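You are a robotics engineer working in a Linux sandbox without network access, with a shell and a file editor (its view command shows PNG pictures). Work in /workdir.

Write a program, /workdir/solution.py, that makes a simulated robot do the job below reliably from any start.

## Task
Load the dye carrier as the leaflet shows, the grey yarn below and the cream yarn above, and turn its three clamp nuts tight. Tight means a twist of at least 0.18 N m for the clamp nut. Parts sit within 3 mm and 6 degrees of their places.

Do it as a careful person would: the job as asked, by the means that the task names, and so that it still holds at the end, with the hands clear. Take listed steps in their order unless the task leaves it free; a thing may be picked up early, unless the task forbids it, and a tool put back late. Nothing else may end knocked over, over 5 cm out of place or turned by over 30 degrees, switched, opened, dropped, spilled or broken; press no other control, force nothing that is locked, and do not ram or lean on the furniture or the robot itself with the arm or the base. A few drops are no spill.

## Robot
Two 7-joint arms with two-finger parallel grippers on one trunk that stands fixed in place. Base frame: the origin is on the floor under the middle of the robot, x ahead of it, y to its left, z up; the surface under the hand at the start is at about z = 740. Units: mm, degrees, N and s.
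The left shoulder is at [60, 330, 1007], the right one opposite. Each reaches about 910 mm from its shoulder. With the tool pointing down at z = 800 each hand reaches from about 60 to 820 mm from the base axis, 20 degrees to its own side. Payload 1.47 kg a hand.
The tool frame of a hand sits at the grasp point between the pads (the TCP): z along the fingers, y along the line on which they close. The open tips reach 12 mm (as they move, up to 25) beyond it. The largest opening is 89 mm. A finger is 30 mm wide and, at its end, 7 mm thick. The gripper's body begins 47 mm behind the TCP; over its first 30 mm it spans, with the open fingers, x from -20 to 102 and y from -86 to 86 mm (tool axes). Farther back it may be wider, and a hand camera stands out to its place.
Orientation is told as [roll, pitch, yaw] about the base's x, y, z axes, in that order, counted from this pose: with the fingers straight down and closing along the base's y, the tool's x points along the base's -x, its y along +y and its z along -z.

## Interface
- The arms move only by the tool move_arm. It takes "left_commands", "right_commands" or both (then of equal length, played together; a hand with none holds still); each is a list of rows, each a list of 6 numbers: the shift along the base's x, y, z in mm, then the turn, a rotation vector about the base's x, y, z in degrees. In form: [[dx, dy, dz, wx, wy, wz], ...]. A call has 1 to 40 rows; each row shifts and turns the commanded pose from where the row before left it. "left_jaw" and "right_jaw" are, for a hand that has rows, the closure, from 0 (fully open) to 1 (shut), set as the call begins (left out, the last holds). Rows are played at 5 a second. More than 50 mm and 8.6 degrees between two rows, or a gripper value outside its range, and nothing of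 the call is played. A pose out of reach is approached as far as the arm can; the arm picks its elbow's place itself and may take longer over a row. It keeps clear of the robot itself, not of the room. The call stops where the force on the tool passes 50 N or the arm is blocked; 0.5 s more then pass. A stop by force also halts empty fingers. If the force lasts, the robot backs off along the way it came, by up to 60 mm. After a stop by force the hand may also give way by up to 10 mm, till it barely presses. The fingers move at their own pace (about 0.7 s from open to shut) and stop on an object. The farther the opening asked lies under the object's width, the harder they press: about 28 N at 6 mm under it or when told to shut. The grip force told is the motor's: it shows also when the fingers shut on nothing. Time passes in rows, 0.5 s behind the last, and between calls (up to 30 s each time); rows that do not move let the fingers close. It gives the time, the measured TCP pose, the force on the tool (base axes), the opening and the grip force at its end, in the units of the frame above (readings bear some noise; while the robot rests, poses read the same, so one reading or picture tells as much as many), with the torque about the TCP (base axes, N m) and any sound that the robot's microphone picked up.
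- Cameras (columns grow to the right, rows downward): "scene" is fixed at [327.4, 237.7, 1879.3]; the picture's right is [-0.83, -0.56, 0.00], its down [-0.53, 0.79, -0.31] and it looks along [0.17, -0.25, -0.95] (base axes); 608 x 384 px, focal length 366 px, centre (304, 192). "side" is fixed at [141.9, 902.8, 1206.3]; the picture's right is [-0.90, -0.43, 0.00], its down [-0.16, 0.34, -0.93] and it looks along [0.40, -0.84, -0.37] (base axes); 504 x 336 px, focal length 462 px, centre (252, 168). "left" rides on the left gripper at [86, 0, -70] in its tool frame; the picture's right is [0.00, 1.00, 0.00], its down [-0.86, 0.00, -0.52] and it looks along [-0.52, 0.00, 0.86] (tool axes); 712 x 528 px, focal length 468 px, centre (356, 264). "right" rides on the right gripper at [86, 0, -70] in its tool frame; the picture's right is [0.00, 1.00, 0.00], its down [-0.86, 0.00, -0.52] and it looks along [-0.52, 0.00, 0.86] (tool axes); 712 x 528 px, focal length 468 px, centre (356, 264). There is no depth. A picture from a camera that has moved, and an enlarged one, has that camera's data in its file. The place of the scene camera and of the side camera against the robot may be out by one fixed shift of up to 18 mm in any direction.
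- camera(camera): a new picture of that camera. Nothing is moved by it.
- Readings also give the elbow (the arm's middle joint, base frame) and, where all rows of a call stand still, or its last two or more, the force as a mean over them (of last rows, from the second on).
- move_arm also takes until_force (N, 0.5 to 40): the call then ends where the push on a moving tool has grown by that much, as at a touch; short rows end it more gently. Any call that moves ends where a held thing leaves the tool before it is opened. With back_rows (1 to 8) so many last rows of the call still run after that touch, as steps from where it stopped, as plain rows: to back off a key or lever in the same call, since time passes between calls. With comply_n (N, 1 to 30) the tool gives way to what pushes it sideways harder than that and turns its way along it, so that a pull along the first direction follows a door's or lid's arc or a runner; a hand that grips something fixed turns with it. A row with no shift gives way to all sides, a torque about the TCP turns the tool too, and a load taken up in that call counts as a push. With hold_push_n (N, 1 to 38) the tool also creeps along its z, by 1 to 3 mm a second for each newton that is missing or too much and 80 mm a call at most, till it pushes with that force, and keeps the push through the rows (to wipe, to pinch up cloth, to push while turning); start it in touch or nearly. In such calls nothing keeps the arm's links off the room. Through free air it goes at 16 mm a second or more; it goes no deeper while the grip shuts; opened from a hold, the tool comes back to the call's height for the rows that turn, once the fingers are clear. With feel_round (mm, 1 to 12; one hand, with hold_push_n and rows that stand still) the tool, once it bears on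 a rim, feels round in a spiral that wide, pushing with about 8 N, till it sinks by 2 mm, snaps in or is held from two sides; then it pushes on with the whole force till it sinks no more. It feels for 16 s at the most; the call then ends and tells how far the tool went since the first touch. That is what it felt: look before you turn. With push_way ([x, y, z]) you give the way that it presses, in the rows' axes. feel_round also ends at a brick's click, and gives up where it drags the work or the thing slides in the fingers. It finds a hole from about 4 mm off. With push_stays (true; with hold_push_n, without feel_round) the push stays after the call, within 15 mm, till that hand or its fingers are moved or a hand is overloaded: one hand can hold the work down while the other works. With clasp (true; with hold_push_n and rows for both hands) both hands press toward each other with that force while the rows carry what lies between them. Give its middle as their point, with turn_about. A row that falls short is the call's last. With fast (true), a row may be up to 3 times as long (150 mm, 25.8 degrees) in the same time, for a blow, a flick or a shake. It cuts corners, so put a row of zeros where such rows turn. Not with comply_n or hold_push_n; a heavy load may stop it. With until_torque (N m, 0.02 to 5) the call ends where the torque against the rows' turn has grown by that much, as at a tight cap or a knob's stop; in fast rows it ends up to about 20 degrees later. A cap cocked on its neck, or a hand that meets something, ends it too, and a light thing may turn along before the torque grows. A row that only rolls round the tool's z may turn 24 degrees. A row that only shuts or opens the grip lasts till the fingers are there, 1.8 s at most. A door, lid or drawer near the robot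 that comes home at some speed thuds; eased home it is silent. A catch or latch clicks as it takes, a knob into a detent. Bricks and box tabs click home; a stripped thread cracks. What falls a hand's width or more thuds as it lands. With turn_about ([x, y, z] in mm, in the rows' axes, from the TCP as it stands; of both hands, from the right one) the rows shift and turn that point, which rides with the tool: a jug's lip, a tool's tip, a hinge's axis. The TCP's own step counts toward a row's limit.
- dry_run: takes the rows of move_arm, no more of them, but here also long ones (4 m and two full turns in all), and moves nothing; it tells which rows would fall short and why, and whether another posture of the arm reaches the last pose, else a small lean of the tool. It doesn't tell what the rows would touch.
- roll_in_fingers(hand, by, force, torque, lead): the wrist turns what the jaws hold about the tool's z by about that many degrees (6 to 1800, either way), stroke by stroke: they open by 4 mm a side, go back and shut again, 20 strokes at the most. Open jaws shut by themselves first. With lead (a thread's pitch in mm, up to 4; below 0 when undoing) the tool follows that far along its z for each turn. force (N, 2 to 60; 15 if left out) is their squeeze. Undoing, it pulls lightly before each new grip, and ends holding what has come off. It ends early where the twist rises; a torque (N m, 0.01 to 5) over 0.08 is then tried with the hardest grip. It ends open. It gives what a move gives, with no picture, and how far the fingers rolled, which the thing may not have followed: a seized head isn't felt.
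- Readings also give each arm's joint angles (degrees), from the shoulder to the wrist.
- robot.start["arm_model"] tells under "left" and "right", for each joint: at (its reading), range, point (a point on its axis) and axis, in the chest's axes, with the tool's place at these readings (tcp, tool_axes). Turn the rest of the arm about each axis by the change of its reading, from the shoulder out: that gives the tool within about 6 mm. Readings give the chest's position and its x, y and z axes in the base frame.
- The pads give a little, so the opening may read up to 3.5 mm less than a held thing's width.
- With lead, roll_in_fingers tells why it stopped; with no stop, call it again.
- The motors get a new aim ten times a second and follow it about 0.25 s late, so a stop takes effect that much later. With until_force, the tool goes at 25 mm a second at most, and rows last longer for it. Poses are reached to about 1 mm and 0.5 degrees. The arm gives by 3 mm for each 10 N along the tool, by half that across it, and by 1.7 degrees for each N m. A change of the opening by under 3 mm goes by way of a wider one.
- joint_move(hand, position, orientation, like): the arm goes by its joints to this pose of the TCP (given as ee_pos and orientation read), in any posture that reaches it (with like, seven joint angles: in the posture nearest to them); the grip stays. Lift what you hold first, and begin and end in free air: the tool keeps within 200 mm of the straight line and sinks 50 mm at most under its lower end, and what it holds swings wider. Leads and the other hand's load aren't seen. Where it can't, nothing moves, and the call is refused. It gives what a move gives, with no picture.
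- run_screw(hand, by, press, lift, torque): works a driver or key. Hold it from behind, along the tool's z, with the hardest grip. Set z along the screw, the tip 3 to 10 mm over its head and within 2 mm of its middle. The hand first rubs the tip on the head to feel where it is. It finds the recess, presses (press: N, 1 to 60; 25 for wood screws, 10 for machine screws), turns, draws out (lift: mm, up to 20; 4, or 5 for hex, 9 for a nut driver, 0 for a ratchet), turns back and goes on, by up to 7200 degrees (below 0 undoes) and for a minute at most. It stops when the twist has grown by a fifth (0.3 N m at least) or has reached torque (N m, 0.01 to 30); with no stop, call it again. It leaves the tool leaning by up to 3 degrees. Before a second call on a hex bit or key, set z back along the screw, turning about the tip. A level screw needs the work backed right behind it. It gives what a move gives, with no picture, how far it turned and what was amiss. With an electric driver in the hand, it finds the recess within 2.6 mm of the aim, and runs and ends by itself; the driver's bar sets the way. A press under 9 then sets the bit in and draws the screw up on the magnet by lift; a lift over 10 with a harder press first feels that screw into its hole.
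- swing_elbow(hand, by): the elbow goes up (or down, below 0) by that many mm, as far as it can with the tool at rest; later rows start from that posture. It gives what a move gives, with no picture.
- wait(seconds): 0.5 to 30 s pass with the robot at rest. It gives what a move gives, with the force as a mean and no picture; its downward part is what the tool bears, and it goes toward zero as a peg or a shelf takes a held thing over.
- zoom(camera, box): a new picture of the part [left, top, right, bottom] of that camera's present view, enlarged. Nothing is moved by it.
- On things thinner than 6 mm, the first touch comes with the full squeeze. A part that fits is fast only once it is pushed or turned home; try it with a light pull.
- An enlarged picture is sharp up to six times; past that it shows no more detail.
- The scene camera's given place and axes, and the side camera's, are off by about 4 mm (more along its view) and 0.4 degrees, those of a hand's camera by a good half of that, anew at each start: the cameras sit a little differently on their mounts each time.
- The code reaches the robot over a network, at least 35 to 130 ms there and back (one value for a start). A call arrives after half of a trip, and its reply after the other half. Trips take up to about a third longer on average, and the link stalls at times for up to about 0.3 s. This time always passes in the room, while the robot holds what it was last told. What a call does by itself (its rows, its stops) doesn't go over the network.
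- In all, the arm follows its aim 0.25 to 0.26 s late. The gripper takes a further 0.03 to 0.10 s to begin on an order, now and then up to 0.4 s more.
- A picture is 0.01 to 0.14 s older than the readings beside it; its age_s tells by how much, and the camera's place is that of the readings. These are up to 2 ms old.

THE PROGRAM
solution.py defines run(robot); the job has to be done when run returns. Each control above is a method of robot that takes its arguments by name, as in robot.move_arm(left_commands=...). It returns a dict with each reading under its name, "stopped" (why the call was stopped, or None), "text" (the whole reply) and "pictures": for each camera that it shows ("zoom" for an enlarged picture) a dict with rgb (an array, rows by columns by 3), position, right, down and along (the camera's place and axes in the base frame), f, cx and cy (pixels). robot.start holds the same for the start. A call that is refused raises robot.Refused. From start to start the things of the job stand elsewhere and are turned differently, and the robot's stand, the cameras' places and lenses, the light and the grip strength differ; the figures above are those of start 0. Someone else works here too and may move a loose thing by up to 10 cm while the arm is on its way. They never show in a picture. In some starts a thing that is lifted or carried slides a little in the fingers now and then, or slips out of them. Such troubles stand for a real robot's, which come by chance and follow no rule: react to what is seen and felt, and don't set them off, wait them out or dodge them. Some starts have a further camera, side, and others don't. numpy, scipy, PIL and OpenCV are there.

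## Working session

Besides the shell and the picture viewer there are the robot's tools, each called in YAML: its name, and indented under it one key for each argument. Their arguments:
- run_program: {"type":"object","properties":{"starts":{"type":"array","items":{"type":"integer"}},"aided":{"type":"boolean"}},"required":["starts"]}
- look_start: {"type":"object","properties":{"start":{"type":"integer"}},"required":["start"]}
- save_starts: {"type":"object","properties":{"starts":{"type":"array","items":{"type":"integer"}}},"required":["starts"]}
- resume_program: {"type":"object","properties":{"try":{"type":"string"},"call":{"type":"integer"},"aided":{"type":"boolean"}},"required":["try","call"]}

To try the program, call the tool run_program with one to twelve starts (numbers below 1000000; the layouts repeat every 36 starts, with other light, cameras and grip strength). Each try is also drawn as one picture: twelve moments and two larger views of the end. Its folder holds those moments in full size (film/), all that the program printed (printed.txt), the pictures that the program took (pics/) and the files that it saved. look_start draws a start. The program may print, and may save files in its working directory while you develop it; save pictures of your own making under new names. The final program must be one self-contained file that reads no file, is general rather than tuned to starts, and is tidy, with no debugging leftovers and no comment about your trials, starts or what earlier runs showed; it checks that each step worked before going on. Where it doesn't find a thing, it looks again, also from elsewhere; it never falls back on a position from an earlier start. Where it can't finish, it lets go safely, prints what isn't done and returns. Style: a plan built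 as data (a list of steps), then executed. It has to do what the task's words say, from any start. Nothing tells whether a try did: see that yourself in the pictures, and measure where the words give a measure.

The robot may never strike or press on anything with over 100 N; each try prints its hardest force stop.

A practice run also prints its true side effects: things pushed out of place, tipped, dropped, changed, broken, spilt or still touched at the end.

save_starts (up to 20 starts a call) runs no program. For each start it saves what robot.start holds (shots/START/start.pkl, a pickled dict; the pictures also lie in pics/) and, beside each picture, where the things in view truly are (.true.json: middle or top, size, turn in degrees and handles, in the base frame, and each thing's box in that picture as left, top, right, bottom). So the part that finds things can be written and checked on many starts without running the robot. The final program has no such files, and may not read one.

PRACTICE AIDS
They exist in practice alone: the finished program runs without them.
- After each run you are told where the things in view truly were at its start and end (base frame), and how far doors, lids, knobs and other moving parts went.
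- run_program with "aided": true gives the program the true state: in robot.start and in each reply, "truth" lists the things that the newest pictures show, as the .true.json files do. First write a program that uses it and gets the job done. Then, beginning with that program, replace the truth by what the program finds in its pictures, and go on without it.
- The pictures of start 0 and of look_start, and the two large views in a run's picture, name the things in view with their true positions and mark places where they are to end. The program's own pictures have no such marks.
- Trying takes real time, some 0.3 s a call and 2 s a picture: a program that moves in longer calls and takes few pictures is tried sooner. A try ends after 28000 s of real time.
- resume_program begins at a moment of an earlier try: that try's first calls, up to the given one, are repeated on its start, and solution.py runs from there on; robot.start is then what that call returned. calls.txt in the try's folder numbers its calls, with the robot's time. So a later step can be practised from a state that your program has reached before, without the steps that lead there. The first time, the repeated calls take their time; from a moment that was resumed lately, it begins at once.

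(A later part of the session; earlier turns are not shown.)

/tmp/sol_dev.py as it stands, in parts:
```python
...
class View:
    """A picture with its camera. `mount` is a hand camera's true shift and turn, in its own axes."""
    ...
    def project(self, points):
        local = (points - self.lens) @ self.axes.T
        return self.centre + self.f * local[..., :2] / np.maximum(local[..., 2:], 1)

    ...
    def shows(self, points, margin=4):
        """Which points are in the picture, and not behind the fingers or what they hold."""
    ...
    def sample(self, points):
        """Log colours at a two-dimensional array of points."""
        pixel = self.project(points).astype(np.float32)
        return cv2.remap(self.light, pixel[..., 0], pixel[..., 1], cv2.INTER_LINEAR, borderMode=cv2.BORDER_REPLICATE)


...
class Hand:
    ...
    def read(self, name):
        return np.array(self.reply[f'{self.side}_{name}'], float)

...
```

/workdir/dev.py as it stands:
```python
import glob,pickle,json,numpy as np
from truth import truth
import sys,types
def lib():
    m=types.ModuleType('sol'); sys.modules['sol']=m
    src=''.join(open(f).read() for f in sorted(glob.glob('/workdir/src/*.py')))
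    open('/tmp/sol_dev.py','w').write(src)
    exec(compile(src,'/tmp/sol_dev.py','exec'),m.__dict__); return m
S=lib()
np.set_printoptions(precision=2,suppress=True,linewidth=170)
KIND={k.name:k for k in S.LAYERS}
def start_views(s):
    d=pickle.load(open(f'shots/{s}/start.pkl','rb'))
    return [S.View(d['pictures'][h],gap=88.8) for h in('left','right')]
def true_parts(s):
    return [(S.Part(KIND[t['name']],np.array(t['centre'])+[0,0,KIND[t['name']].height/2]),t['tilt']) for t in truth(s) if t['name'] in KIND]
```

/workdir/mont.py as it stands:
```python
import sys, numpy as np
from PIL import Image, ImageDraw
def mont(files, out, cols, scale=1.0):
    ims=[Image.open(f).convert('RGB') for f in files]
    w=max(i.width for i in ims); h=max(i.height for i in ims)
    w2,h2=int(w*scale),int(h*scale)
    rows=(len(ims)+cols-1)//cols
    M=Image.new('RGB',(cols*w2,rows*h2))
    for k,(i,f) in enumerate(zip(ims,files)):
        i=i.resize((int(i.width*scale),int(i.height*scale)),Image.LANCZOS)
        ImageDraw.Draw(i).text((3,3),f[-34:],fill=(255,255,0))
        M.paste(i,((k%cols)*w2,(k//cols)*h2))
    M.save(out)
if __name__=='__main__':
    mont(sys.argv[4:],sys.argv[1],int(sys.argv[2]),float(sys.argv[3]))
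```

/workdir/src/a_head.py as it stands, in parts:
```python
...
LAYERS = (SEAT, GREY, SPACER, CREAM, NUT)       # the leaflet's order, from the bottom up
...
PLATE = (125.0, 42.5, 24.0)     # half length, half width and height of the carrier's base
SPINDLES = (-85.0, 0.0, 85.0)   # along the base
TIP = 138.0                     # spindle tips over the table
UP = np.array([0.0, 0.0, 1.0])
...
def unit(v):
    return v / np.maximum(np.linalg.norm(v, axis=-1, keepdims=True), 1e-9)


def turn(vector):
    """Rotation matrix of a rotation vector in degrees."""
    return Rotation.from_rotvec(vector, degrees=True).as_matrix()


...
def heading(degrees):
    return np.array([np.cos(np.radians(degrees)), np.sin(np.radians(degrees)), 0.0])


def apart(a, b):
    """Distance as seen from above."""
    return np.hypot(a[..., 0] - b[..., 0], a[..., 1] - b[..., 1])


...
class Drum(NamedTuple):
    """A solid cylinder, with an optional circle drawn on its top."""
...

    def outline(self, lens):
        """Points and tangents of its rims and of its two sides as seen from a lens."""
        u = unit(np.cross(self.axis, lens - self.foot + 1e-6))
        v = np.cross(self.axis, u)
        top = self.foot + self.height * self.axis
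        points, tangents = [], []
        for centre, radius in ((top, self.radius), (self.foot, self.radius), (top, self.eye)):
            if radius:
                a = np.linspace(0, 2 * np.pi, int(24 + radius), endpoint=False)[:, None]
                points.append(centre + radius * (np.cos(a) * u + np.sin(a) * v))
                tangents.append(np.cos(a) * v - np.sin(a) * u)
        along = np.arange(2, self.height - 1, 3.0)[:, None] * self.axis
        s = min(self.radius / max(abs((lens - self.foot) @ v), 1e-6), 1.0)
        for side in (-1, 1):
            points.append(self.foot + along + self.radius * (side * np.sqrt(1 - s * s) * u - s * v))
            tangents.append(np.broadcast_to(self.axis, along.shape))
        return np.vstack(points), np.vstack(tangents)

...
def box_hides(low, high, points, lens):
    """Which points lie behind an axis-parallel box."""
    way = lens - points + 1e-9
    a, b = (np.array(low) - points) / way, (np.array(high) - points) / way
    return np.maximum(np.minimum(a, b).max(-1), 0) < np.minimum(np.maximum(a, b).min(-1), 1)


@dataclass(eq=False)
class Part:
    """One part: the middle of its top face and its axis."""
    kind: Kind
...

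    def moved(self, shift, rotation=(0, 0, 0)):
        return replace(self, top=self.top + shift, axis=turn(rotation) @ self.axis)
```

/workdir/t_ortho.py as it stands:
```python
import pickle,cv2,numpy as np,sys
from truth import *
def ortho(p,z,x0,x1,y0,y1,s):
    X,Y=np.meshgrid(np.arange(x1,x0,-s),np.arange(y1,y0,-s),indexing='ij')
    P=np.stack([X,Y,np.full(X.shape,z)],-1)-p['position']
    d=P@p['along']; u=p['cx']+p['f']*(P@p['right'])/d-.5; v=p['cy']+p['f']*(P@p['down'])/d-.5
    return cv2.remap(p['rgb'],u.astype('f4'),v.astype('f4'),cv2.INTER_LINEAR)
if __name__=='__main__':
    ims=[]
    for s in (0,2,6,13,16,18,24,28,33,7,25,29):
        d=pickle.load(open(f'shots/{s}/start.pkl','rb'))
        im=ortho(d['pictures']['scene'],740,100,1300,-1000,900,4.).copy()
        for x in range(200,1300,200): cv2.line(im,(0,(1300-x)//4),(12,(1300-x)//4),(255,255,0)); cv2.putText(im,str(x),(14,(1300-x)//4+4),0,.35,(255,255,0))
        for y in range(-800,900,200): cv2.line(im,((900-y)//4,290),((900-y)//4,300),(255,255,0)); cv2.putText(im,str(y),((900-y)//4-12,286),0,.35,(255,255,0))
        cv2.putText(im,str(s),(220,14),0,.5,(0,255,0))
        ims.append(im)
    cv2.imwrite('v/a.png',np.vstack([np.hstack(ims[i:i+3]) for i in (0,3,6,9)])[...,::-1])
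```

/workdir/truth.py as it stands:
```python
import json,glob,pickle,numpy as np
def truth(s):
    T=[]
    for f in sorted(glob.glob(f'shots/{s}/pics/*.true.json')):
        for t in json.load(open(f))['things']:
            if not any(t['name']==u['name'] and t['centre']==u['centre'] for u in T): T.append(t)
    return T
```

```bash
cd /workdir && ls runs/010_start0/pics runs/006_start4/pics | head -120 && python3 mont.py v/a.png 4 0.6 runs/010_start0/pics/*_left.png runs/010_start0/pics/*_right.png; python3 -c "
from truth import truth
for t in truth(0): print({k:t[k] for k in t if k in('name','centre','size','turn','tilt','top')})"; cat t_dims.py | head -20; nproc; free -g
```

```text
runs/006_start4/pics:
000_left.json
000_left.png
000_right.json
000_right.png
000_scene.json
000_scene.png
000_side.json
000_side.png
007_right.json
007_right.png
013_right.json
013_right.png
016_right.json
016_right.png
020_right.json
020_right.png
025_right.json
025_right.png
031_right.json
031_right.png
034_right.json
034_right.png
038_right.json
038_right.png
043_right.json
043_right.png
049_right.json
049_right.png
052_right.json
052_right.png
056_right.json
056_right.png
061_right.json
061_right.png
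067_right.json
067_right.png
070_right.json
070_right.png
074_right.json
074_right.png
079_right.json
079_right.png
085_right.json
085_right.png
087_right.json
087_right.png
089_zoom.json
089_zoom.png
092_right.json
092_right.png
095_right.json
095_right.png
098_right.json
098_right.png
101_right.json
101_right.png
103_right.json
103_right.png

runs/010_start0/pics:
000_left.json
000_left.png
000_right.json
000_right.png
000_scene.json
000_scene.png
000_side.json
000_side.png
005_left.json
005_left.png
007_left.json
007_left.png
010_left.json
010_left.png
012_left.json
012_left.png
015_left.json
015_left.png
018_left.json
018_left.png
022_right.json
022_right.png
024_right.json
024_right.png
027_right.json
027_right.png
029_right.json
029_right.png
032_right.json
032_right.png
035_right.json
035_right.png
{'name': 'dye carrier', 'centre': [513.0, -37.0, 809.0], 'size': [250.0, 85.0, 138.0], 'tilt': 0}
{'name': 'grey yarn package', 'centre': [646.0, 509.0, 766.0], 'size': [54.0, 54.0, 42.0], 'tilt': 12}
{'name': 'grey yarn package', 'centre': [537.0, 148.0, 761.0], 'size': [54.0, 54.0, 42.0], 'tilt': 0}
{'name': 'grey yarn package', 'centre': [418.0, 190.0, 761.0], 'size': [54.0, 54.0, 42.0], 'tilt': 0}
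{'name': 'cream yarn package', 'centre': [702.0, 410.0, 767.0], 'size': [54.0, 54.0, 42.0], 'tilt': 14}
{'name': 'cream yarn package', 'centre': [503.0, 286.0, 770.0], 'size': [54.0, 54.0, 42.0], 'tilt': 0}
{'name': 'cream yarn package', 'centre': [593.0, 254.0, 767.0], 'size': [54.0, 54.0, 42.0], 'tilt': 16}
{'name': 'steel seat', 'centre': [380.0, -300.0, 751.0], 'size': [36.0, 34.0, 13.0], 'tilt': 17}
{'name': 'red spacer', 'centre': [690.0, -79.0, 744.0], 'size': [48.0, 48.0, 9.0], 'tilt': 0}
{'name': 'steel seat', 'centre': [552.0, -482.0, 746.0], 'size': [36.0, 34.0, 13.0], 'tilt': 0}
{'name': 'red spacer', 'centre': [584.0, -257.0, 753.0], 'size': [48.0, 48.0, 9.0], 'tilt': 0}
{'name': 'steel seat', 'centre': [399.0, -363.0, 755.0], 'size': [36.0, 34.0, 13.0], 'tilt': 0}
{'name': 'red spacer', 'centre': [456.0, -219.0, 753.0], 'size': [48.0, 48.0, 9.0], 'tilt': 0}
{'name': 'clamp nut', 'centre': [802.0, -320.0, 750.0], 'size': [42.0, 40.0, 21.0], 'tilt': 0}
{'name': 'clamp nut', 'centre': [707.0, 103.0, 750.0], 'size': [42.0, 40.0, 21.0], 'tilt': 0}
{'name': 'clamp nut', 'centre': [393.0, -465.0, 750.0], 'size': [42.0, 40.0, 21.0], 'tilt': 0}
import json,cv2,numpy as np
from t_ortho import ortho
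def load(f):
    p=json.load(open(f+'.json')); p={k:(np.array(v) if isinstance(v,list) else v) for k,v in p.items()}; p['rgb']=cv2.imread(f+'.png')[...,::-1].copy(); return p
if __name__=='__main__':
  ims=[]
  for f,c,z in (('runs/003_start0/pics/006_zoom',(399,-363),762),('runs/003_start0/pics/007_zoom',(456,-219),758),('runs/003_start0/pics/005_zoom',(393,-465),761),('runs/003_start0/pics/005_zoom',(393,-465),743),('runs/003_start0/pics/009_zoom',(503,286),791),('runs/003_start0/pics/009_zoom',(537,148),782),('runs/005_start4/pics/064_zoom',(515,-10),878),('runs/005_start4/pics/074_zoom',(515,-10),878)):
    w=32 if z<800 else 16
    im=ortho(load(f),z,c[0]-w,c[0]+w,c[1]-w,c[1]+w,w/200).copy()
    im=np.clip((im/255.)**0.7*255,0,255).astype('u1')
    for k in range(0,401,int(200/w*4)): cv2.line(im,(k,195),(k,205),(0,255,0)); cv2.line(im,(195,k),(205,k),(0,255,0))
    ims.append(im[:400,:400])
  cv2.imwrite('v/a.png',np.vstack([np.hstack(ims[:4]),np.hstack(ims[4:])])[...,::-1])
2
               total        used        free      shared  buff/cache   available
Mem:               3           0           3           0           0           3
Swap:              0           0           0
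```

View /workdir/v/a.png

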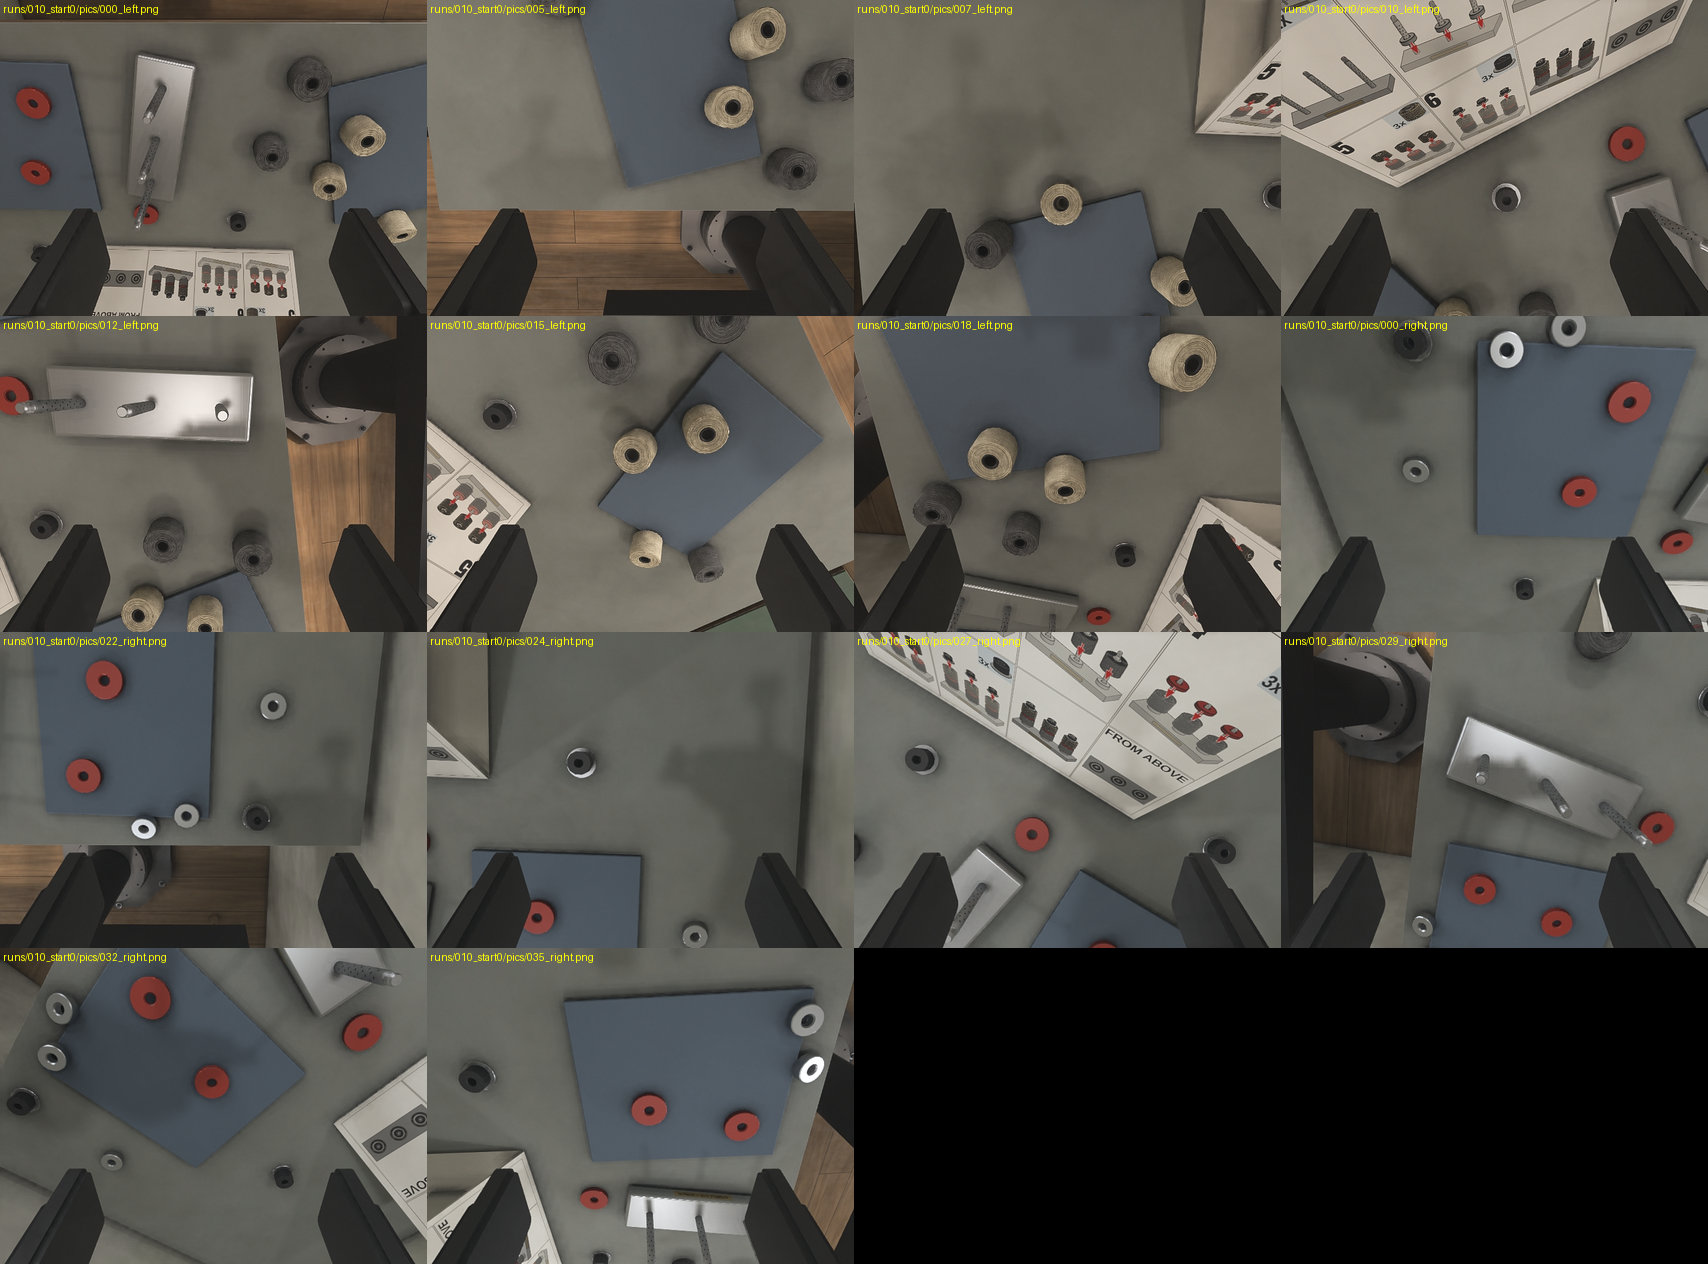

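```bash
cd /workdir && python3 - <<'E'
s=open('src/a_head.py').read()
s=s.replace('''@dataclass(eq=False)
class Part:
    """One part: the middle of its top face and its axis."""''','''class Body:
    """Something made of drums, whose outline can be laid on a picture."""

    def outline(self, lens):
        return [np.vstack(a) for a in zip(*(drum.outline(lens) for drum in self.drums()))]

    def hides(self, points, lens):
        return np.any([drum.hides(points, lens) for drum in self.drums()], axis=0)


@dataclass(eq=False)
class Part(Body):
    """One part: the middle of its top face and its axis."""''')
s=s.replace('''    def outline(self, lens):
        return [np.vstack(a) for a in zip(*(d.outline(lens) for d in self.drums()))]

    def moved(self, shift, rotation=(0, 0, 0)):
        return replace(self, top=self.top + shift, axis=turn(rotation) @ self.axis)
''','''    def moved(self, shift, rotation=(0, 0, 0)):
        return replace(self, top=self.top + shift, axis=turn(rotation) @ self.axis)


@dataclass(eq=False)
class Carrier(Body):
    """The dye carrier: the middle of its underside, the heading of its long side and how many parts each spindle has."""
    pivot: np.ndarray
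    yaw: float
    loads: list = field(default_factory=lambda: [0, 0, 0])
    grain = 0.35

    @property
    def axes(self):
        return turn([0, 0, self.yaw])

    def on_spindle(self, spindle, height):
        return self.pivot + SPINDLES[spindle] * heading(self.yaw) + height * UP

    def tip(self, spindle):
        return self.on_spindle(spindle, TIP)

    def seated(self, spindle, layer):
        """The part of a layer where it belongs."""
        return Part(LAYERS[layer], self.on_spindle(spindle, PLATE[2] + sum(k.height for k in LAYERS[:layer + 1])))

    def drums(self):
        drums = []
        for spindle, load in enumerate(self.loads):
            drums += [Drum(self.on_spindle(spindle, PLATE[2]), UP, SHANK, TIP - THREAD - PLATE[2]),
                      Drum(self.on_spindle(spindle, TIP - THREAD), UP, SHANK - 1, THREAD - 0.5)]
            drums += [drum for layer in range(load) for drum in self.seated(spindle, layer).drums()]
        return drums

    def outline(self, lens):
        length, width, height = PLATE
        lines = [super().outline(lens)]
        for side, z in product((-1, 1), (0, height)):
            for start, end in (((-length, side * width), (length, side * width)),
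                               ((side * length, -width), (side * length, width))):
                points = np.linspace((*start, z), (*end, z), int(np.linalg.norm(np.subtract(end, start)) / 4))[1:-1]
                points = self.pivot + points @ self.axes.T
                lines.append((points, np.broadcast_to(unit(points[1] - points[0]), points.shape)))
        return [np.vstack(a) for a in zip(*lines)]

    def hides(self, points, lens):
        size = np.array(PLATE) - 0.2
        return super().hides(points, lens) | box_hides(size * [-1, -1, 0], size, (points - self.pivot) @ self.axes,
                                                       (lens - self.pivot) @ self.axes)

    def moved(self, shift, rotation=(0, 0, 0)):
        return replace(self, pivot=self.pivot + shift, yaw=self.yaw + rotation[2])
''')
s=s.replace('''TIP = 138.0 ''','''SHANK = 6.0                     # radius of a spindle
THREAD = 10.0                   # length of its threaded end
TIP = 138.0 ''')
open('src/a_head.py','w').write(s)
E
cat > src/c_fit.py <<'E'


# ---------------------------------------------------------------- fitting outlines to pictures

LYING = (6, 6, 4, 12, 12, 12)           # how far a fit may shift (mm) and turn (degrees) a thing
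STANDING = (8, 8, 0.5, 1e-3, 1e-3, 4)
MOUNT = (2.5, 2.5, 2.5, 0.25, 0.25, 0.25)


class Edges:
    """The edges that one picture shows across the visible outline of a body, within `span` of it."""

    def __init__(self, view, body, others, span):
        lens = view.lens
        points, tangents = body.outline(lens)
        seen = view.shows(points) & ~body.hides(points, lens)
        for other in others:
            if seen.any() and (isinstance(other, Carrier) or apart(other.pivot, body.pivot) < 220):
                seen &= ~other.hides(points, lens)
        self.view, self.points, tangents = view, points[seen], tangents[seen]
        self.count = len(self.points)
        if self.count < 12:
            return
        self.normals = unit(np.cross(tangents, self.points - lens))
        self.pixel = np.median((self.points - lens) @ view.axes[2]) / view.f
        blur = max(body.grain, 0.8 * self.pixel)
        step = min(0.4 * self.pixel, 0.25)
        self.offsets = np.arange(-round((span + blur) / step), round((span + blur) / step) + 1) * step
        across = self.points[:, None] + self.offsets[:, None] * self.normals[:, None]
        profile = sum(view.sample(across + t * tangents[:, None]) for t in (-0.7, 0, 0.7)) / 3
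        contrast = np.linalg.norm(gaussian_filter1d(profile, blur / step, axis=1, order=1), axis=-1) * 2 * blur / step
        peak = (contrast > np.roll(contrast, 1, 1)) & (contrast >= np.roll(contrast, -1, 1))
        peak[:, [0, -1]] = False
        self.strength = peak * contrast ** 2 / (contrast ** 2 + 0.09 ** 2)

    def pull(self, expected, spread):
        """For each point, the offset of the edge near an expected one, and how sure that is."""
        weight = self.strength * np.exp(-0.5 * ((self.offsets - expected[:, None]) / spread) ** 2)
        total = weight.sum(1) + 1e-9
        return weight @ self.offsets / total, total / (total + 0.25)

    def lever(self, pivot):
        """How a shift and a turn about a pivot move the outline across itself."""
        return np.hstack([self.normals, np.radians(np.cross(self.points - pivot, self.normals))])

    @property
    def support(self):
        """For each point, how plainly an edge lies on it."""
        return self.strength[:, abs(self.offsets) < 0.5 + 0.6 * self.pixel].max(1)


def fit(bodies, views, slacks, spans=(5, 2.5, 1.5), others=(), mounts=()):
    """Move bodies till their outlines lie on the edges in the pictures; `mounts` are corrected in place with them."""
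    stiffness = 1 / np.concatenate(list(slacks) + [MOUNT] * len(mounts)) ** 2
    state = np.concatenate([np.zeros(6 * len(bodies))] + list(mounts))
    placed = list(bodies)
    for span in spans:
        terms = []
        for (i, body), view in product(enumerate(placed), views):
            edges = Edges(view, body, [b for b in [*placed, *others] if b is not body], span)
            if edges.count >= 12:
                lever = np.zeros((edges.count, len(state)))
                lever[:, 6 * i:6 * i + 6] = edges.lever(body.pivot)
                for j, mount in enumerate(mounts, len(bodies)):
                    if mount is view.mount:
                        lever[:, 6 * j:6 * j + 6] = -edges.lever(view.lens) @ np.kron(np.eye(2), view.given_axes.T)
                terms.append((edges, lever))
        change = np.zeros(len(state))
        for spread in np.geomspace(0.55 * span, 0.25 * span, 6):
            normal, push = np.diag(stiffness), -stiffness * state
            for edges, lever in terms:
                offset, sure = edges.pull(lever @ change, max(spread, 0.6 * edges.pixel))
                weighted = lever.T * sure / (0.3 + edges.pixel + 0.5 * spread) ** 2
                normal, push = normal + weighted @ lever, push + weighted @ offset
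            change = np.linalg.solve(normal, push)
        state += change
        placed = [body.moved(*state[6 * i:6 * i + 6].reshape(2, 3)) for i, body in enumerate(bodies)]
        for j, mount in enumerate(mounts, len(bodies)):
            mount[:] = state[6 * j:6 * j + 6]
    return placed


def support(body, views, others=()):
    """The share of a body's visible outline that lies on edges, in each picture that shows enough of it."""
    found = (Edges(view, body, others, 1.5) for view in views)
    return [edges.support.mean() for edges in found if edges.count >= 40]
E
cat >> dev.py <<'E'
import cv2,os
from t_dims import load
def run_views(run,mounts=None,start=True):
    mounts=mounts or {'left':np.zeros(6),'right':np.zeros(6)}
    V=[]
    for f in sorted(glob.glob(f'runs/{run}/pics/*.png')):
        h=f[:-4].split('_')[-1]
        if h in mounts and (start or '/000_' not in f):
            v=S.View(load(f[:-4]),mounts[h],88.8); v.name=os.path.basename(f)[:-4]; v.hand=h; V.append(v)
    return V,mounts
def rgb_of(v): return np.clip(np.exp(v.light)-12,0,255).astype('u1')
def draw(v,bodies,z=2,crop=None,gain=1.3):
    im=cv2.resize(np.clip(rgb_of(v)*gain,0,255).astype('u1'),None,fx=z,fy=z,interpolation=cv2.INTER_CUBIC)
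    for b in bodies:
        e=S.Edges(v,b,[o for o in bodies if o is not b],1.5)
        if e.count<12: continue
        for p,s in zip(v.project(e.points),e.support):
            cv2.circle(im,tuple(int(round(x*16)) for x in (p+.5)*z-.5),14,(int(255*(1-s)),int(255*s),0),-1,cv2.LINE_AA,4)
    if crop is not None:
        c=(v.project(crop[0])*z).astype(int); w=crop[1]
        im=cv2.copyMakeBorder(im,2000,2000,2000,2000,cv2.BORDER_CONSTANT); c=np.clip(c,-1500,3000)+2000
        im=im[c[1]-w:c[1]+w,c[0]-w:c[0]+w].copy()
    return im
def sheet(ims,cols,out='v/a.png'):
    ims=list(ims); ims+= [np.zeros_like(ims[0])]*(-len(ims)%cols)
    cv2.imwrite(out,np.vstack([np.hstack(ims[i:i+cols]) for i in range(0,len(ims),cols)])[...,::-1])
E
python3 -c "
from truth import truth
print(truth(0)[0])
print(truth(0)[1])
print([t['name'] for t in truth(2)])"
```

```text
{'name': 'dye carrier', 'centre': [513.0, -37.0, 809.0], 'size': [250.0, 85.0, 138.0], 'yaw': -12.0, 'tilt': 0, 'foot_top_z': [740.0, 878.0], 'box': [211, 88, 328, 387]}
{'name': 'grey yarn package', 'centre': [646.0, 509.0, 766.0], 'size': [54.0, 54.0, 42.0], 'yaw': -62.0, 'tilt': 12, 'foot_top_z': [739.0, 793.0]}
['dye carrier', 'grey yarn package', 'grey yarn package', 'grey yarn package', 'cream yarn package', 'cream yarn package', 'cream yarn package', 'steel seat', 'red spacer', 'steel seat', 'red spacer', 'steel seat', 'red spacer', 'clamp nut', 'clamp nut', 'clamp nut']
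```

```bash
cd /workdir && cat >> dev.py <<'E'
def true_carrier(s):
    t=[t for t in truth(s) if t['name']=='dye carrier'][0]
    return S.Carrier(np.array(t['centre'][:2]+[740.]),t['yaw'])
E
cat > t_fit.py <<'E'
from dev import *
import time
for s in (0,2,15,16,24,33):
    V,M=run_views(f'010_start{s}')
    T=true_parts(s); B=[p for p,t in T]+[true_carrier(s)]
    t0=time.time()
    F=S.fit(B,V,[S.LYING]*15+[S.STANDING],spans=(8,5,3,2,1.5,1.5),mounts=list(M.values()))
    print(s,round(time.time()-t0,1),'L',M['left'],'R',M['right'])
    E=np.array([f.middle-p.middle for f,(p,t) in zip(F,T)])
    print('  mean',E.mean(0),'sd',E.std(0),'max',abs(E).max(0),'tilt err',np.array([f.tilt-t for f,(p,t) in zip(F,T)]).round(0),'car',F[-1].pivot-B[-1].pivot,round(F[-1].yaw-B[-1].yaw,1))
    print('  sup',np.array([np.mean(S.support(f,V,[o for o in F if o is not f])) for f in F]))
    if s==0: sheet([draw(v,F,1) for v in (V[2],V[5],V[8],V[11])],2)
E
python3 t_fit.py
```

```text
0 8.3 L [-3.43  1.39  5.1  -0.01  0.27 -0.01] R [ 0.48 -3.67  2.53  0.26  0.15 -0.13]
  mean [ 0.07 -0.85  0.32] sd [0.69 0.41 1.41] max [1.16 1.57 3.4 ] tilt err [  2.   1.   0.   3.   0. -13.  -7.   0.   0.   0.   1.   0.   0.   0.   1.] car [ 0.71 -0.68 -0.47] 0.2
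  sup [0.72 0.75 0.68 0.79 0.82 0.57 0.5  0.92 0.82 0.94 0.84 0.93 0.82 0.86 0.87 0.72]
2 7.0 L [-0.83  3.51  3.88  0.39  0.01 -0.04] R [ 1.66 -1.98  1.73 -0.13 -0.09  0.07]
  mean [-0.05  0.18  0.1 ] sd [0.31 0.47 0.51] max [0.57 1.45 0.94] tilt err [ 1.  2.  4.  1.  2.  1. -1.  0.  1.  1.  0.  1.  0.  1.  1.] car [ 0.25  0.02 -1.35] 0.1
  sup [0.77 0.65 0.8  0.8  0.79 0.82 0.79 0.92 0.79 0.92 0.84 0.91 0.9  0.79 0.9  0.72]
15 6.3 L [-0.98  0.29  2.08 -0.22  0.14 -0.23] R [ 0.39  0.5  -1.27 -0.1  -0.1   0.08]
  mean [ 0.6  -0.03  0.63] sd [0.41 0.52 0.65] max [1.36 0.92 1.44] tilt err [ 1.  0.  0.  2.  1.  4.  3.  0. -2.  0.  1.  0.  1.  2. -1.] car [ 0.56 -0.23  0.33] -0.2
  sup [0.7  0.79 0.75 0.78 0.8  0.74 0.82 0.87 0.85 0.91 0.84 0.87 0.83 0.81 0.82 0.73]
16 6.3 L [ 0.84  1.52  0.95  0.12 -0.13  0.17] R [ 1.44 -2.57  1.55  0.08  0.05 -0.25]
  mean [-0.25  0.44 -0.43] sd [0.48 0.79 1.21] max [1.06 2.56 4.62] tilt err [1. 1. 1. 1. 1. 1. 3. 1. 1. 0. 1. 1. 0. 1. 0.] car [-0.29  0.01 -0.45] 0.6
  sup [0.8  0.81 0.71 0.75 0.78 0.84 0.85 0.95 0.84 0.87 0.86 0.92 0.91 0.89 0.93 0.74]
24 7.5 L [ 0.27  0.04 -1.2   0.07 -0.13  0.17] R [-2.51 -1.87 -0.9  -0.05 -0.15  0.17]
  mean [ 0.23 -1.06 -0.55] sd [0.5  0.85 1.  ] max [1.28 4.08 3.54] tilt err [  2.   4.   2.   1.   0.   0.   1.   1. -20.   1.   0.   0.   1.   1.   1.] car [-0.52 -0.46 -1.3 ] -0.2
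  sup [0.71 0.66 0.77 0.8  0.79 0.83 0.87 0.9  0.54 0.89 0.79 0.89 0.86 0.84 0.8  0.74]
33 6.1 L [-2.05  0.07  0.48  0.01 -0.15 -0.08] R [-2.57  1.22  6.81  0.08  0.23  0.03]
  mean [ 0.47 -0.54 -0.57] sd [0.5  0.52 1.37] max [1.63 1.19 4.99] tilt err [-14.   1.   1.   1.   0.   1.   1.   1.   2.   0.   2.   1.   1.   0.   1.] car [ 0.01 -0.09 -1.41] 0.3
  sup [0.5  0.68 0.7  0.75 0.81 0.75 0.86 0.94 0.83 0.9  0.9  0.92 0.83 0.88 0.87 0.75]
```

View /workdir/v/a.png

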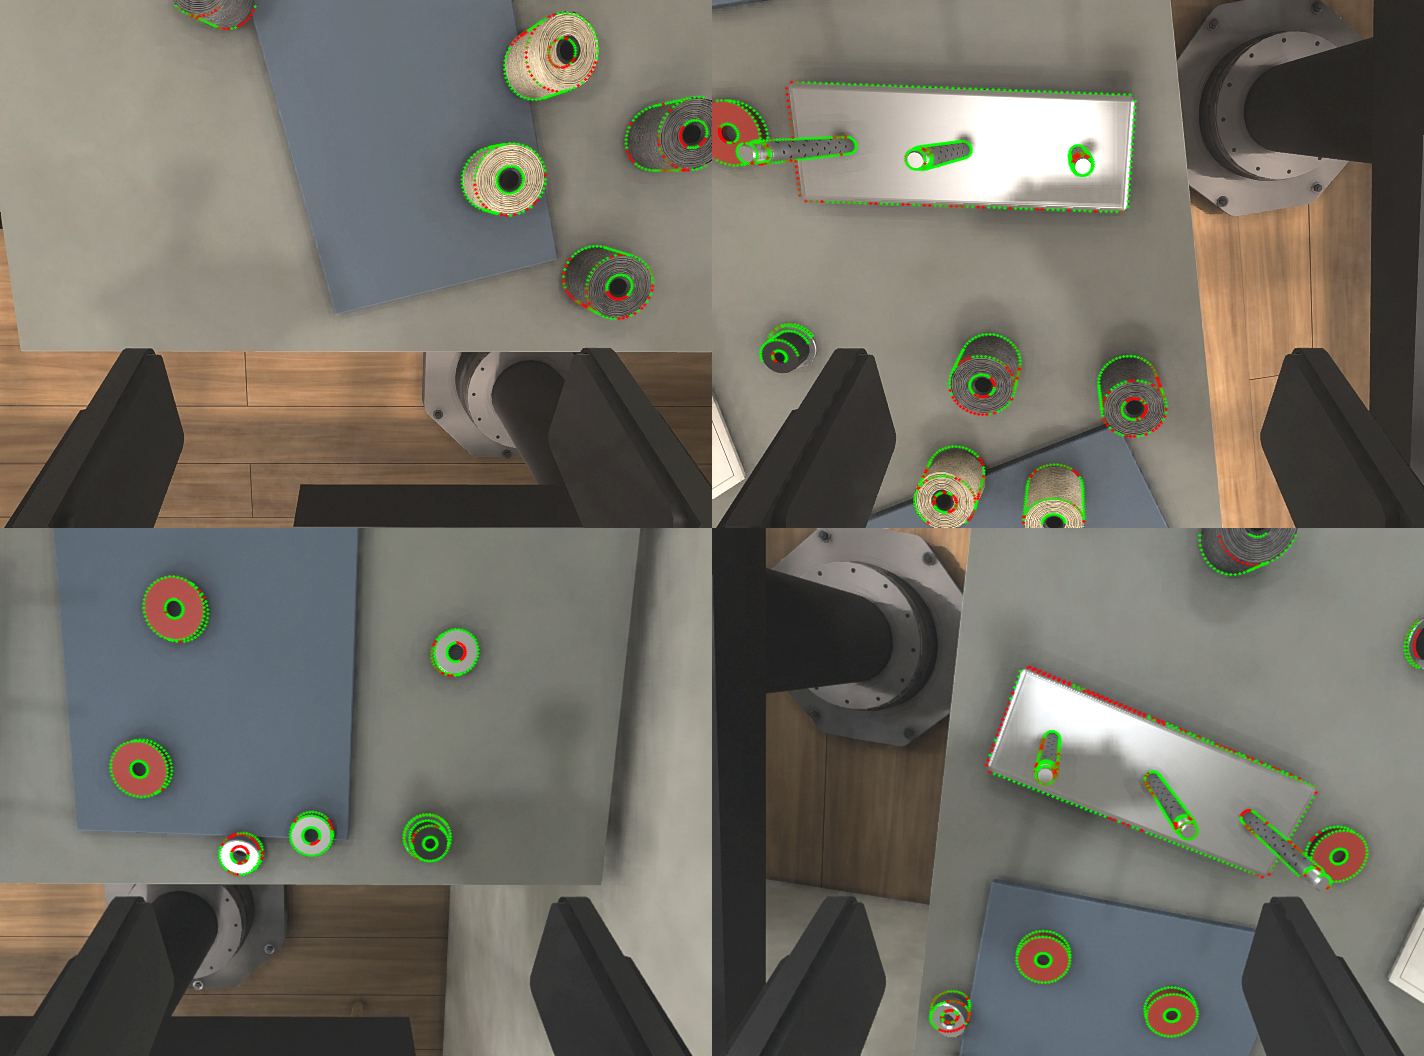

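```bash
cd /workdir && ls runs/005_start4/pics | grep png | tr '\n' ' '; python3 mont.py v/a.png 3 0.8 runs/006_start4/pics/{013,016,034,052,079,085}_right.png
```

```text
000_left.png 000_right.png 000_scene.png 000_side.png 010_left.png 021_right.png 026_right.png 031_right.png 036_right.png 041_right.png 046_right.png 051_right.png 056_right.png 063_left.png 064_zoom.png 066_left.png 067_zoom.png 069_left.png 071_zoom.png 073_left.png 074_zoom.png 076_left.png 077_zoom.png 080_left.png 081_zoom.png 083_left.png 084_zoom.png 
```

View /workdir/v/a.png

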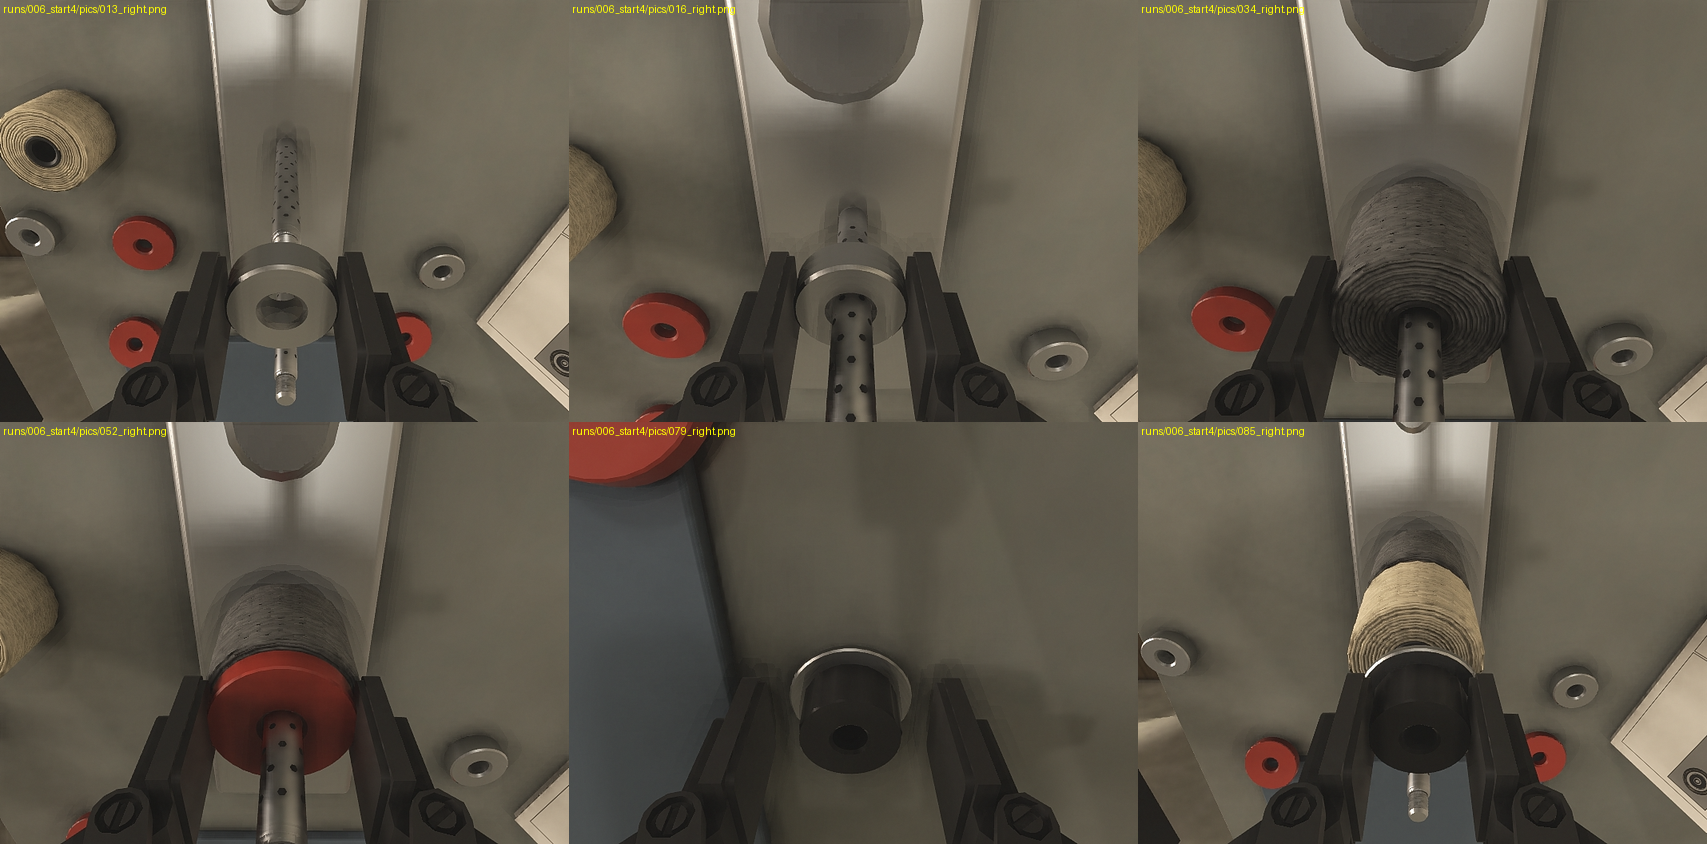

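```bash
cd /workdir && python3 - <<'E'
s=open('src/a_head.py').read()
a=s.index("    def outline(self, lens):\n        length, width, height = PLATE")
b=s.index("    def moved(self, shift, rotation=(0, 0, 0)):\n        return replace(self, pivot")
s=s[:a]+'''    def outline(self, lens):
        lines = [super().outline(lens)]
        for across, side, rise in product((0, 1), (-1, 1), (-1, 1)):
            out, along = side * self.axes[:, across], self.axes[:, 1 - across]
            points = (self.pivot + (PLATE[across] - FILLET) * out + (PLATE[2] / 2 + rise * (PLATE[2] / 2 - FILLET)) * UP
                      + np.arange(6 - PLATE[1 - across], PLATE[1 - across] - 5, 4)[:, None] * along)
            normal = unit(np.cross(along, points[0] - lens))
            normal *= np.sign(normal @ out)
            if normal[2] * rise > 0:
                lines.append((points + FILLET * normal, np.broadcast_to(along, points.shape)))
        return [np.vstack(a) for a in zip(*lines)]

    def hides(self, points, lens):
        size = np.array(PLATE) - FILLET / 2
        return super().hides(points, lens) | box_hides(size * [-1, -1, 0] + FILLET / 2 * UP, size,
                                                       (points - self.pivot) @ self.axes, (lens - self.pivot) @ self.axes)

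'''+s[b:]
s=s.replace('''SPINDLES = (''','''FILLET = 2.0                    # radius of its rounded edges
SPINDLES = (''')
open('src/a_head.py','w').write(s)
E
cat > t_fit.py <<'E'
from dev import *
import time
D={}
for s in (0,2,15,24,33):
    V,M=run_views(f'010_start{s}')
    T=[(p,t) for p,t in true_parts(s) if t==0]; B=[p for p,t in T]+[true_carrier(s)]
    F=S.fit(B,V,[(6,6,4,.1,.1,.1)]*len(T)+[S.STANDING],spans=(8,4,2,1.5),mounts=list(M.values()))
    D[s]=(V,F,B); print(s,M,F[-1].pivot-B[-1].pivot)
pickle.dump({s:([(v.name,v.mount) for v in V],[(f.kind.name,f.top) for f in F[:-1]],(F[-1].pivot,F[-1].yaw)) for s,(V,F,B) in D.items()},open('v/cal.pkl','wb'))
def resid(body,V,F):
    R=[]
    for v in V:
        e=S.Edges(v,body,[o for o in F if o is not body],2.5)
        if e.count<12: continue
        off,sure=e.pull(np.zeros(e.count),1.0)
        R.append(np.c_[e.points,e.normals,off,sure])
    return np.vstack(R) if R else np.zeros((0,8))
for r in (0.6,1.5,2,2.5,3,4):
    S.FILLET=r; out=[]
    for s,(V,F,B) in D.items():
        c=F[-1]; R=resid(c,V,F); loc=(R[:,:3]-c.pivot)@c.axes; m=((abs(loc[:,1])>20)|(abs(loc[:,0])>110))&(R[:,7]>.5)
        sg=np.sign(((R[:,:3]-c.pivot-[0,0,12])*R[:,3:6]).sum(1))
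        out.append([np.median((R[:,6]*sg)[m&(loc[:,2]>12)]),np.median((R[:,6]*sg)[m&(loc[:,2]<12)])])
    print(r,np.array(out).T.ravel())
for k in S.LAYERS:
    rows=[]
    for s,(V,F,B) in D.items():
        for f in F[:-1]:
            if f.kind is k:
                R=resid(f,V,F); d=R[:,:3]-f.foot; rad=np.hypot(d[:,0],d[:,1]); sg=np.sign((d[:,:2]*R[:,3:5]).sum(1))
                rows.append(np.c_[rad.round(1),d[:,2].round(0),R[:,6]*sg,R[:,7]])
    R=np.vstack(rows); side=(R[:,1]>0.5)&(R[:,1]<k.height-.5)&(R[:,1]!=3); R[side,1]=-1
    print(k.name,[(u.tolist(),int(m.sum()),round(np.median(R[m&(R[:,3]>.4),2]),2),round(R[m,3].mean(),2)) for u in np.unique(R[:,:2],axis=0) for m in [(R[:,:2]==u).all(1)] if m.sum()>50])
E
python3 t_fit.py 2>&1 | sed 's/np.float64//g'
```

```text
0 {'left': array([-3.52,  1.39,  5.18,  0.01,  0.28, -0.  ]), 'right': array([ 0.23, -4.15,  2.77,  0.19,  0.18, -0.13])} [ 0.71 -0.79 -0.93]
2 {'left': array([-0.87,  3.56,  4.09,  0.41,  0.01, -0.02]), 'right': array([ 1.74, -2.19,  1.78, -0.16, -0.1 ,  0.06])} [ 0.16  0.05 -1.08]
15 {'left': array([-1.15,  0.39,  1.92, -0.21,  0.17, -0.21]), 'right': array([ 0.9 ,  0.67, -1.32, -0.09, -0.16,  0.04])} [ 0.57 -0.21 -0.25]
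24 {'left': array([ 0.04, -0.17, -1.1 ,  0.05, -0.11,  0.15]), 'right': array([-2.66, -2.03, -0.88, -0.07, -0.12,  0.18])} [-0.51 -0.43 -1.45]
33 {'left': array([-2.17, -0.2 ,  0.48, -0.02, -0.13, -0.07]), 'right': array([-2.4 ,  1.21,  6.79,  0.08,  0.21,  0.04])} [ 0.09 -0.16 -1.43]
0.6 [-0.46 -0.55 -0.67 -0.38 -0.71 -0.25 -0.06 -0.22 -0.18 -0.04]
1.5 [-0.3  -0.41 -0.48 -0.25 -0.5  -0.25 -0.01 -0.04 -0.02 -0.  ]
2 [-0.25 -0.27 -0.43 -0.21 -0.37 -0.21 -0.01  0.06  0.    0.02]
2.5 [-0.2  -0.22 -0.31 -0.16 -0.25 -0.21 -0.02  0.11  0.02  0.05]
3 [-0.08 -0.06 -0.25 -0.03 -0.19 -0.2  -0.05  0.17  0.05  0.09]
4 [ 0.05  0.12 -0.16  0.02  0.   -0.19 -0.12  0.14  0.03 -0.03]
steel seat [([7.4, 13.0], 1729, (-0.25), (0.75)), ([17.8, -1.0], 430, (-0.18), (0.76)), ([17.8, -0.0], 1130, (-0.28), (0.72)), ([17.8, 13.0], 2244, (-0.07), (0.77))]
grey yarn package [([10.0, 42.0], 1687, (-0.26), (0.73)), ([26.5, -1.0], 1383, (0.06), (0.74)), ([26.5, 0.0], 1421, (-0.25), (0.72)), ([26.5, 42.0], 2507, (-0.37), (0.71))]
red spacer [([7.0, 9.0], 2630, (-0.07), (0.77)), ([23.8, -1.0], 342, (0.0), (0.79)), ([23.8, -0.0], 2057, (-0.45), (0.77)), ([23.8, 9.0], 3921, (0.19), (0.78))]
cream yarn package [([10.0, 42.0], 1496, (-0.25), (0.78)), ([26.5, -1.0], 1269, (0.16), (0.76)), ([26.5, 0.0], 1282, (-0.25), (0.73)), ([26.5, 42.0], 2205, (-0.5), (0.72))]
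clamp nut [([5.8, 21.0], 2009, (-0.25), (0.77)), ([15.8, -1.0], 718, (-0.25), (0.78)), ([15.8, 3.0], 1528, (-0.5), (0.76)), ([15.8, 21.0], 2704, (-0.25), (0.76)), ([20.8, 0.0], 1753, (-0.19), (0.77)), ([20.8, 3.0], 2503, (-0.01), (0.75))]
```

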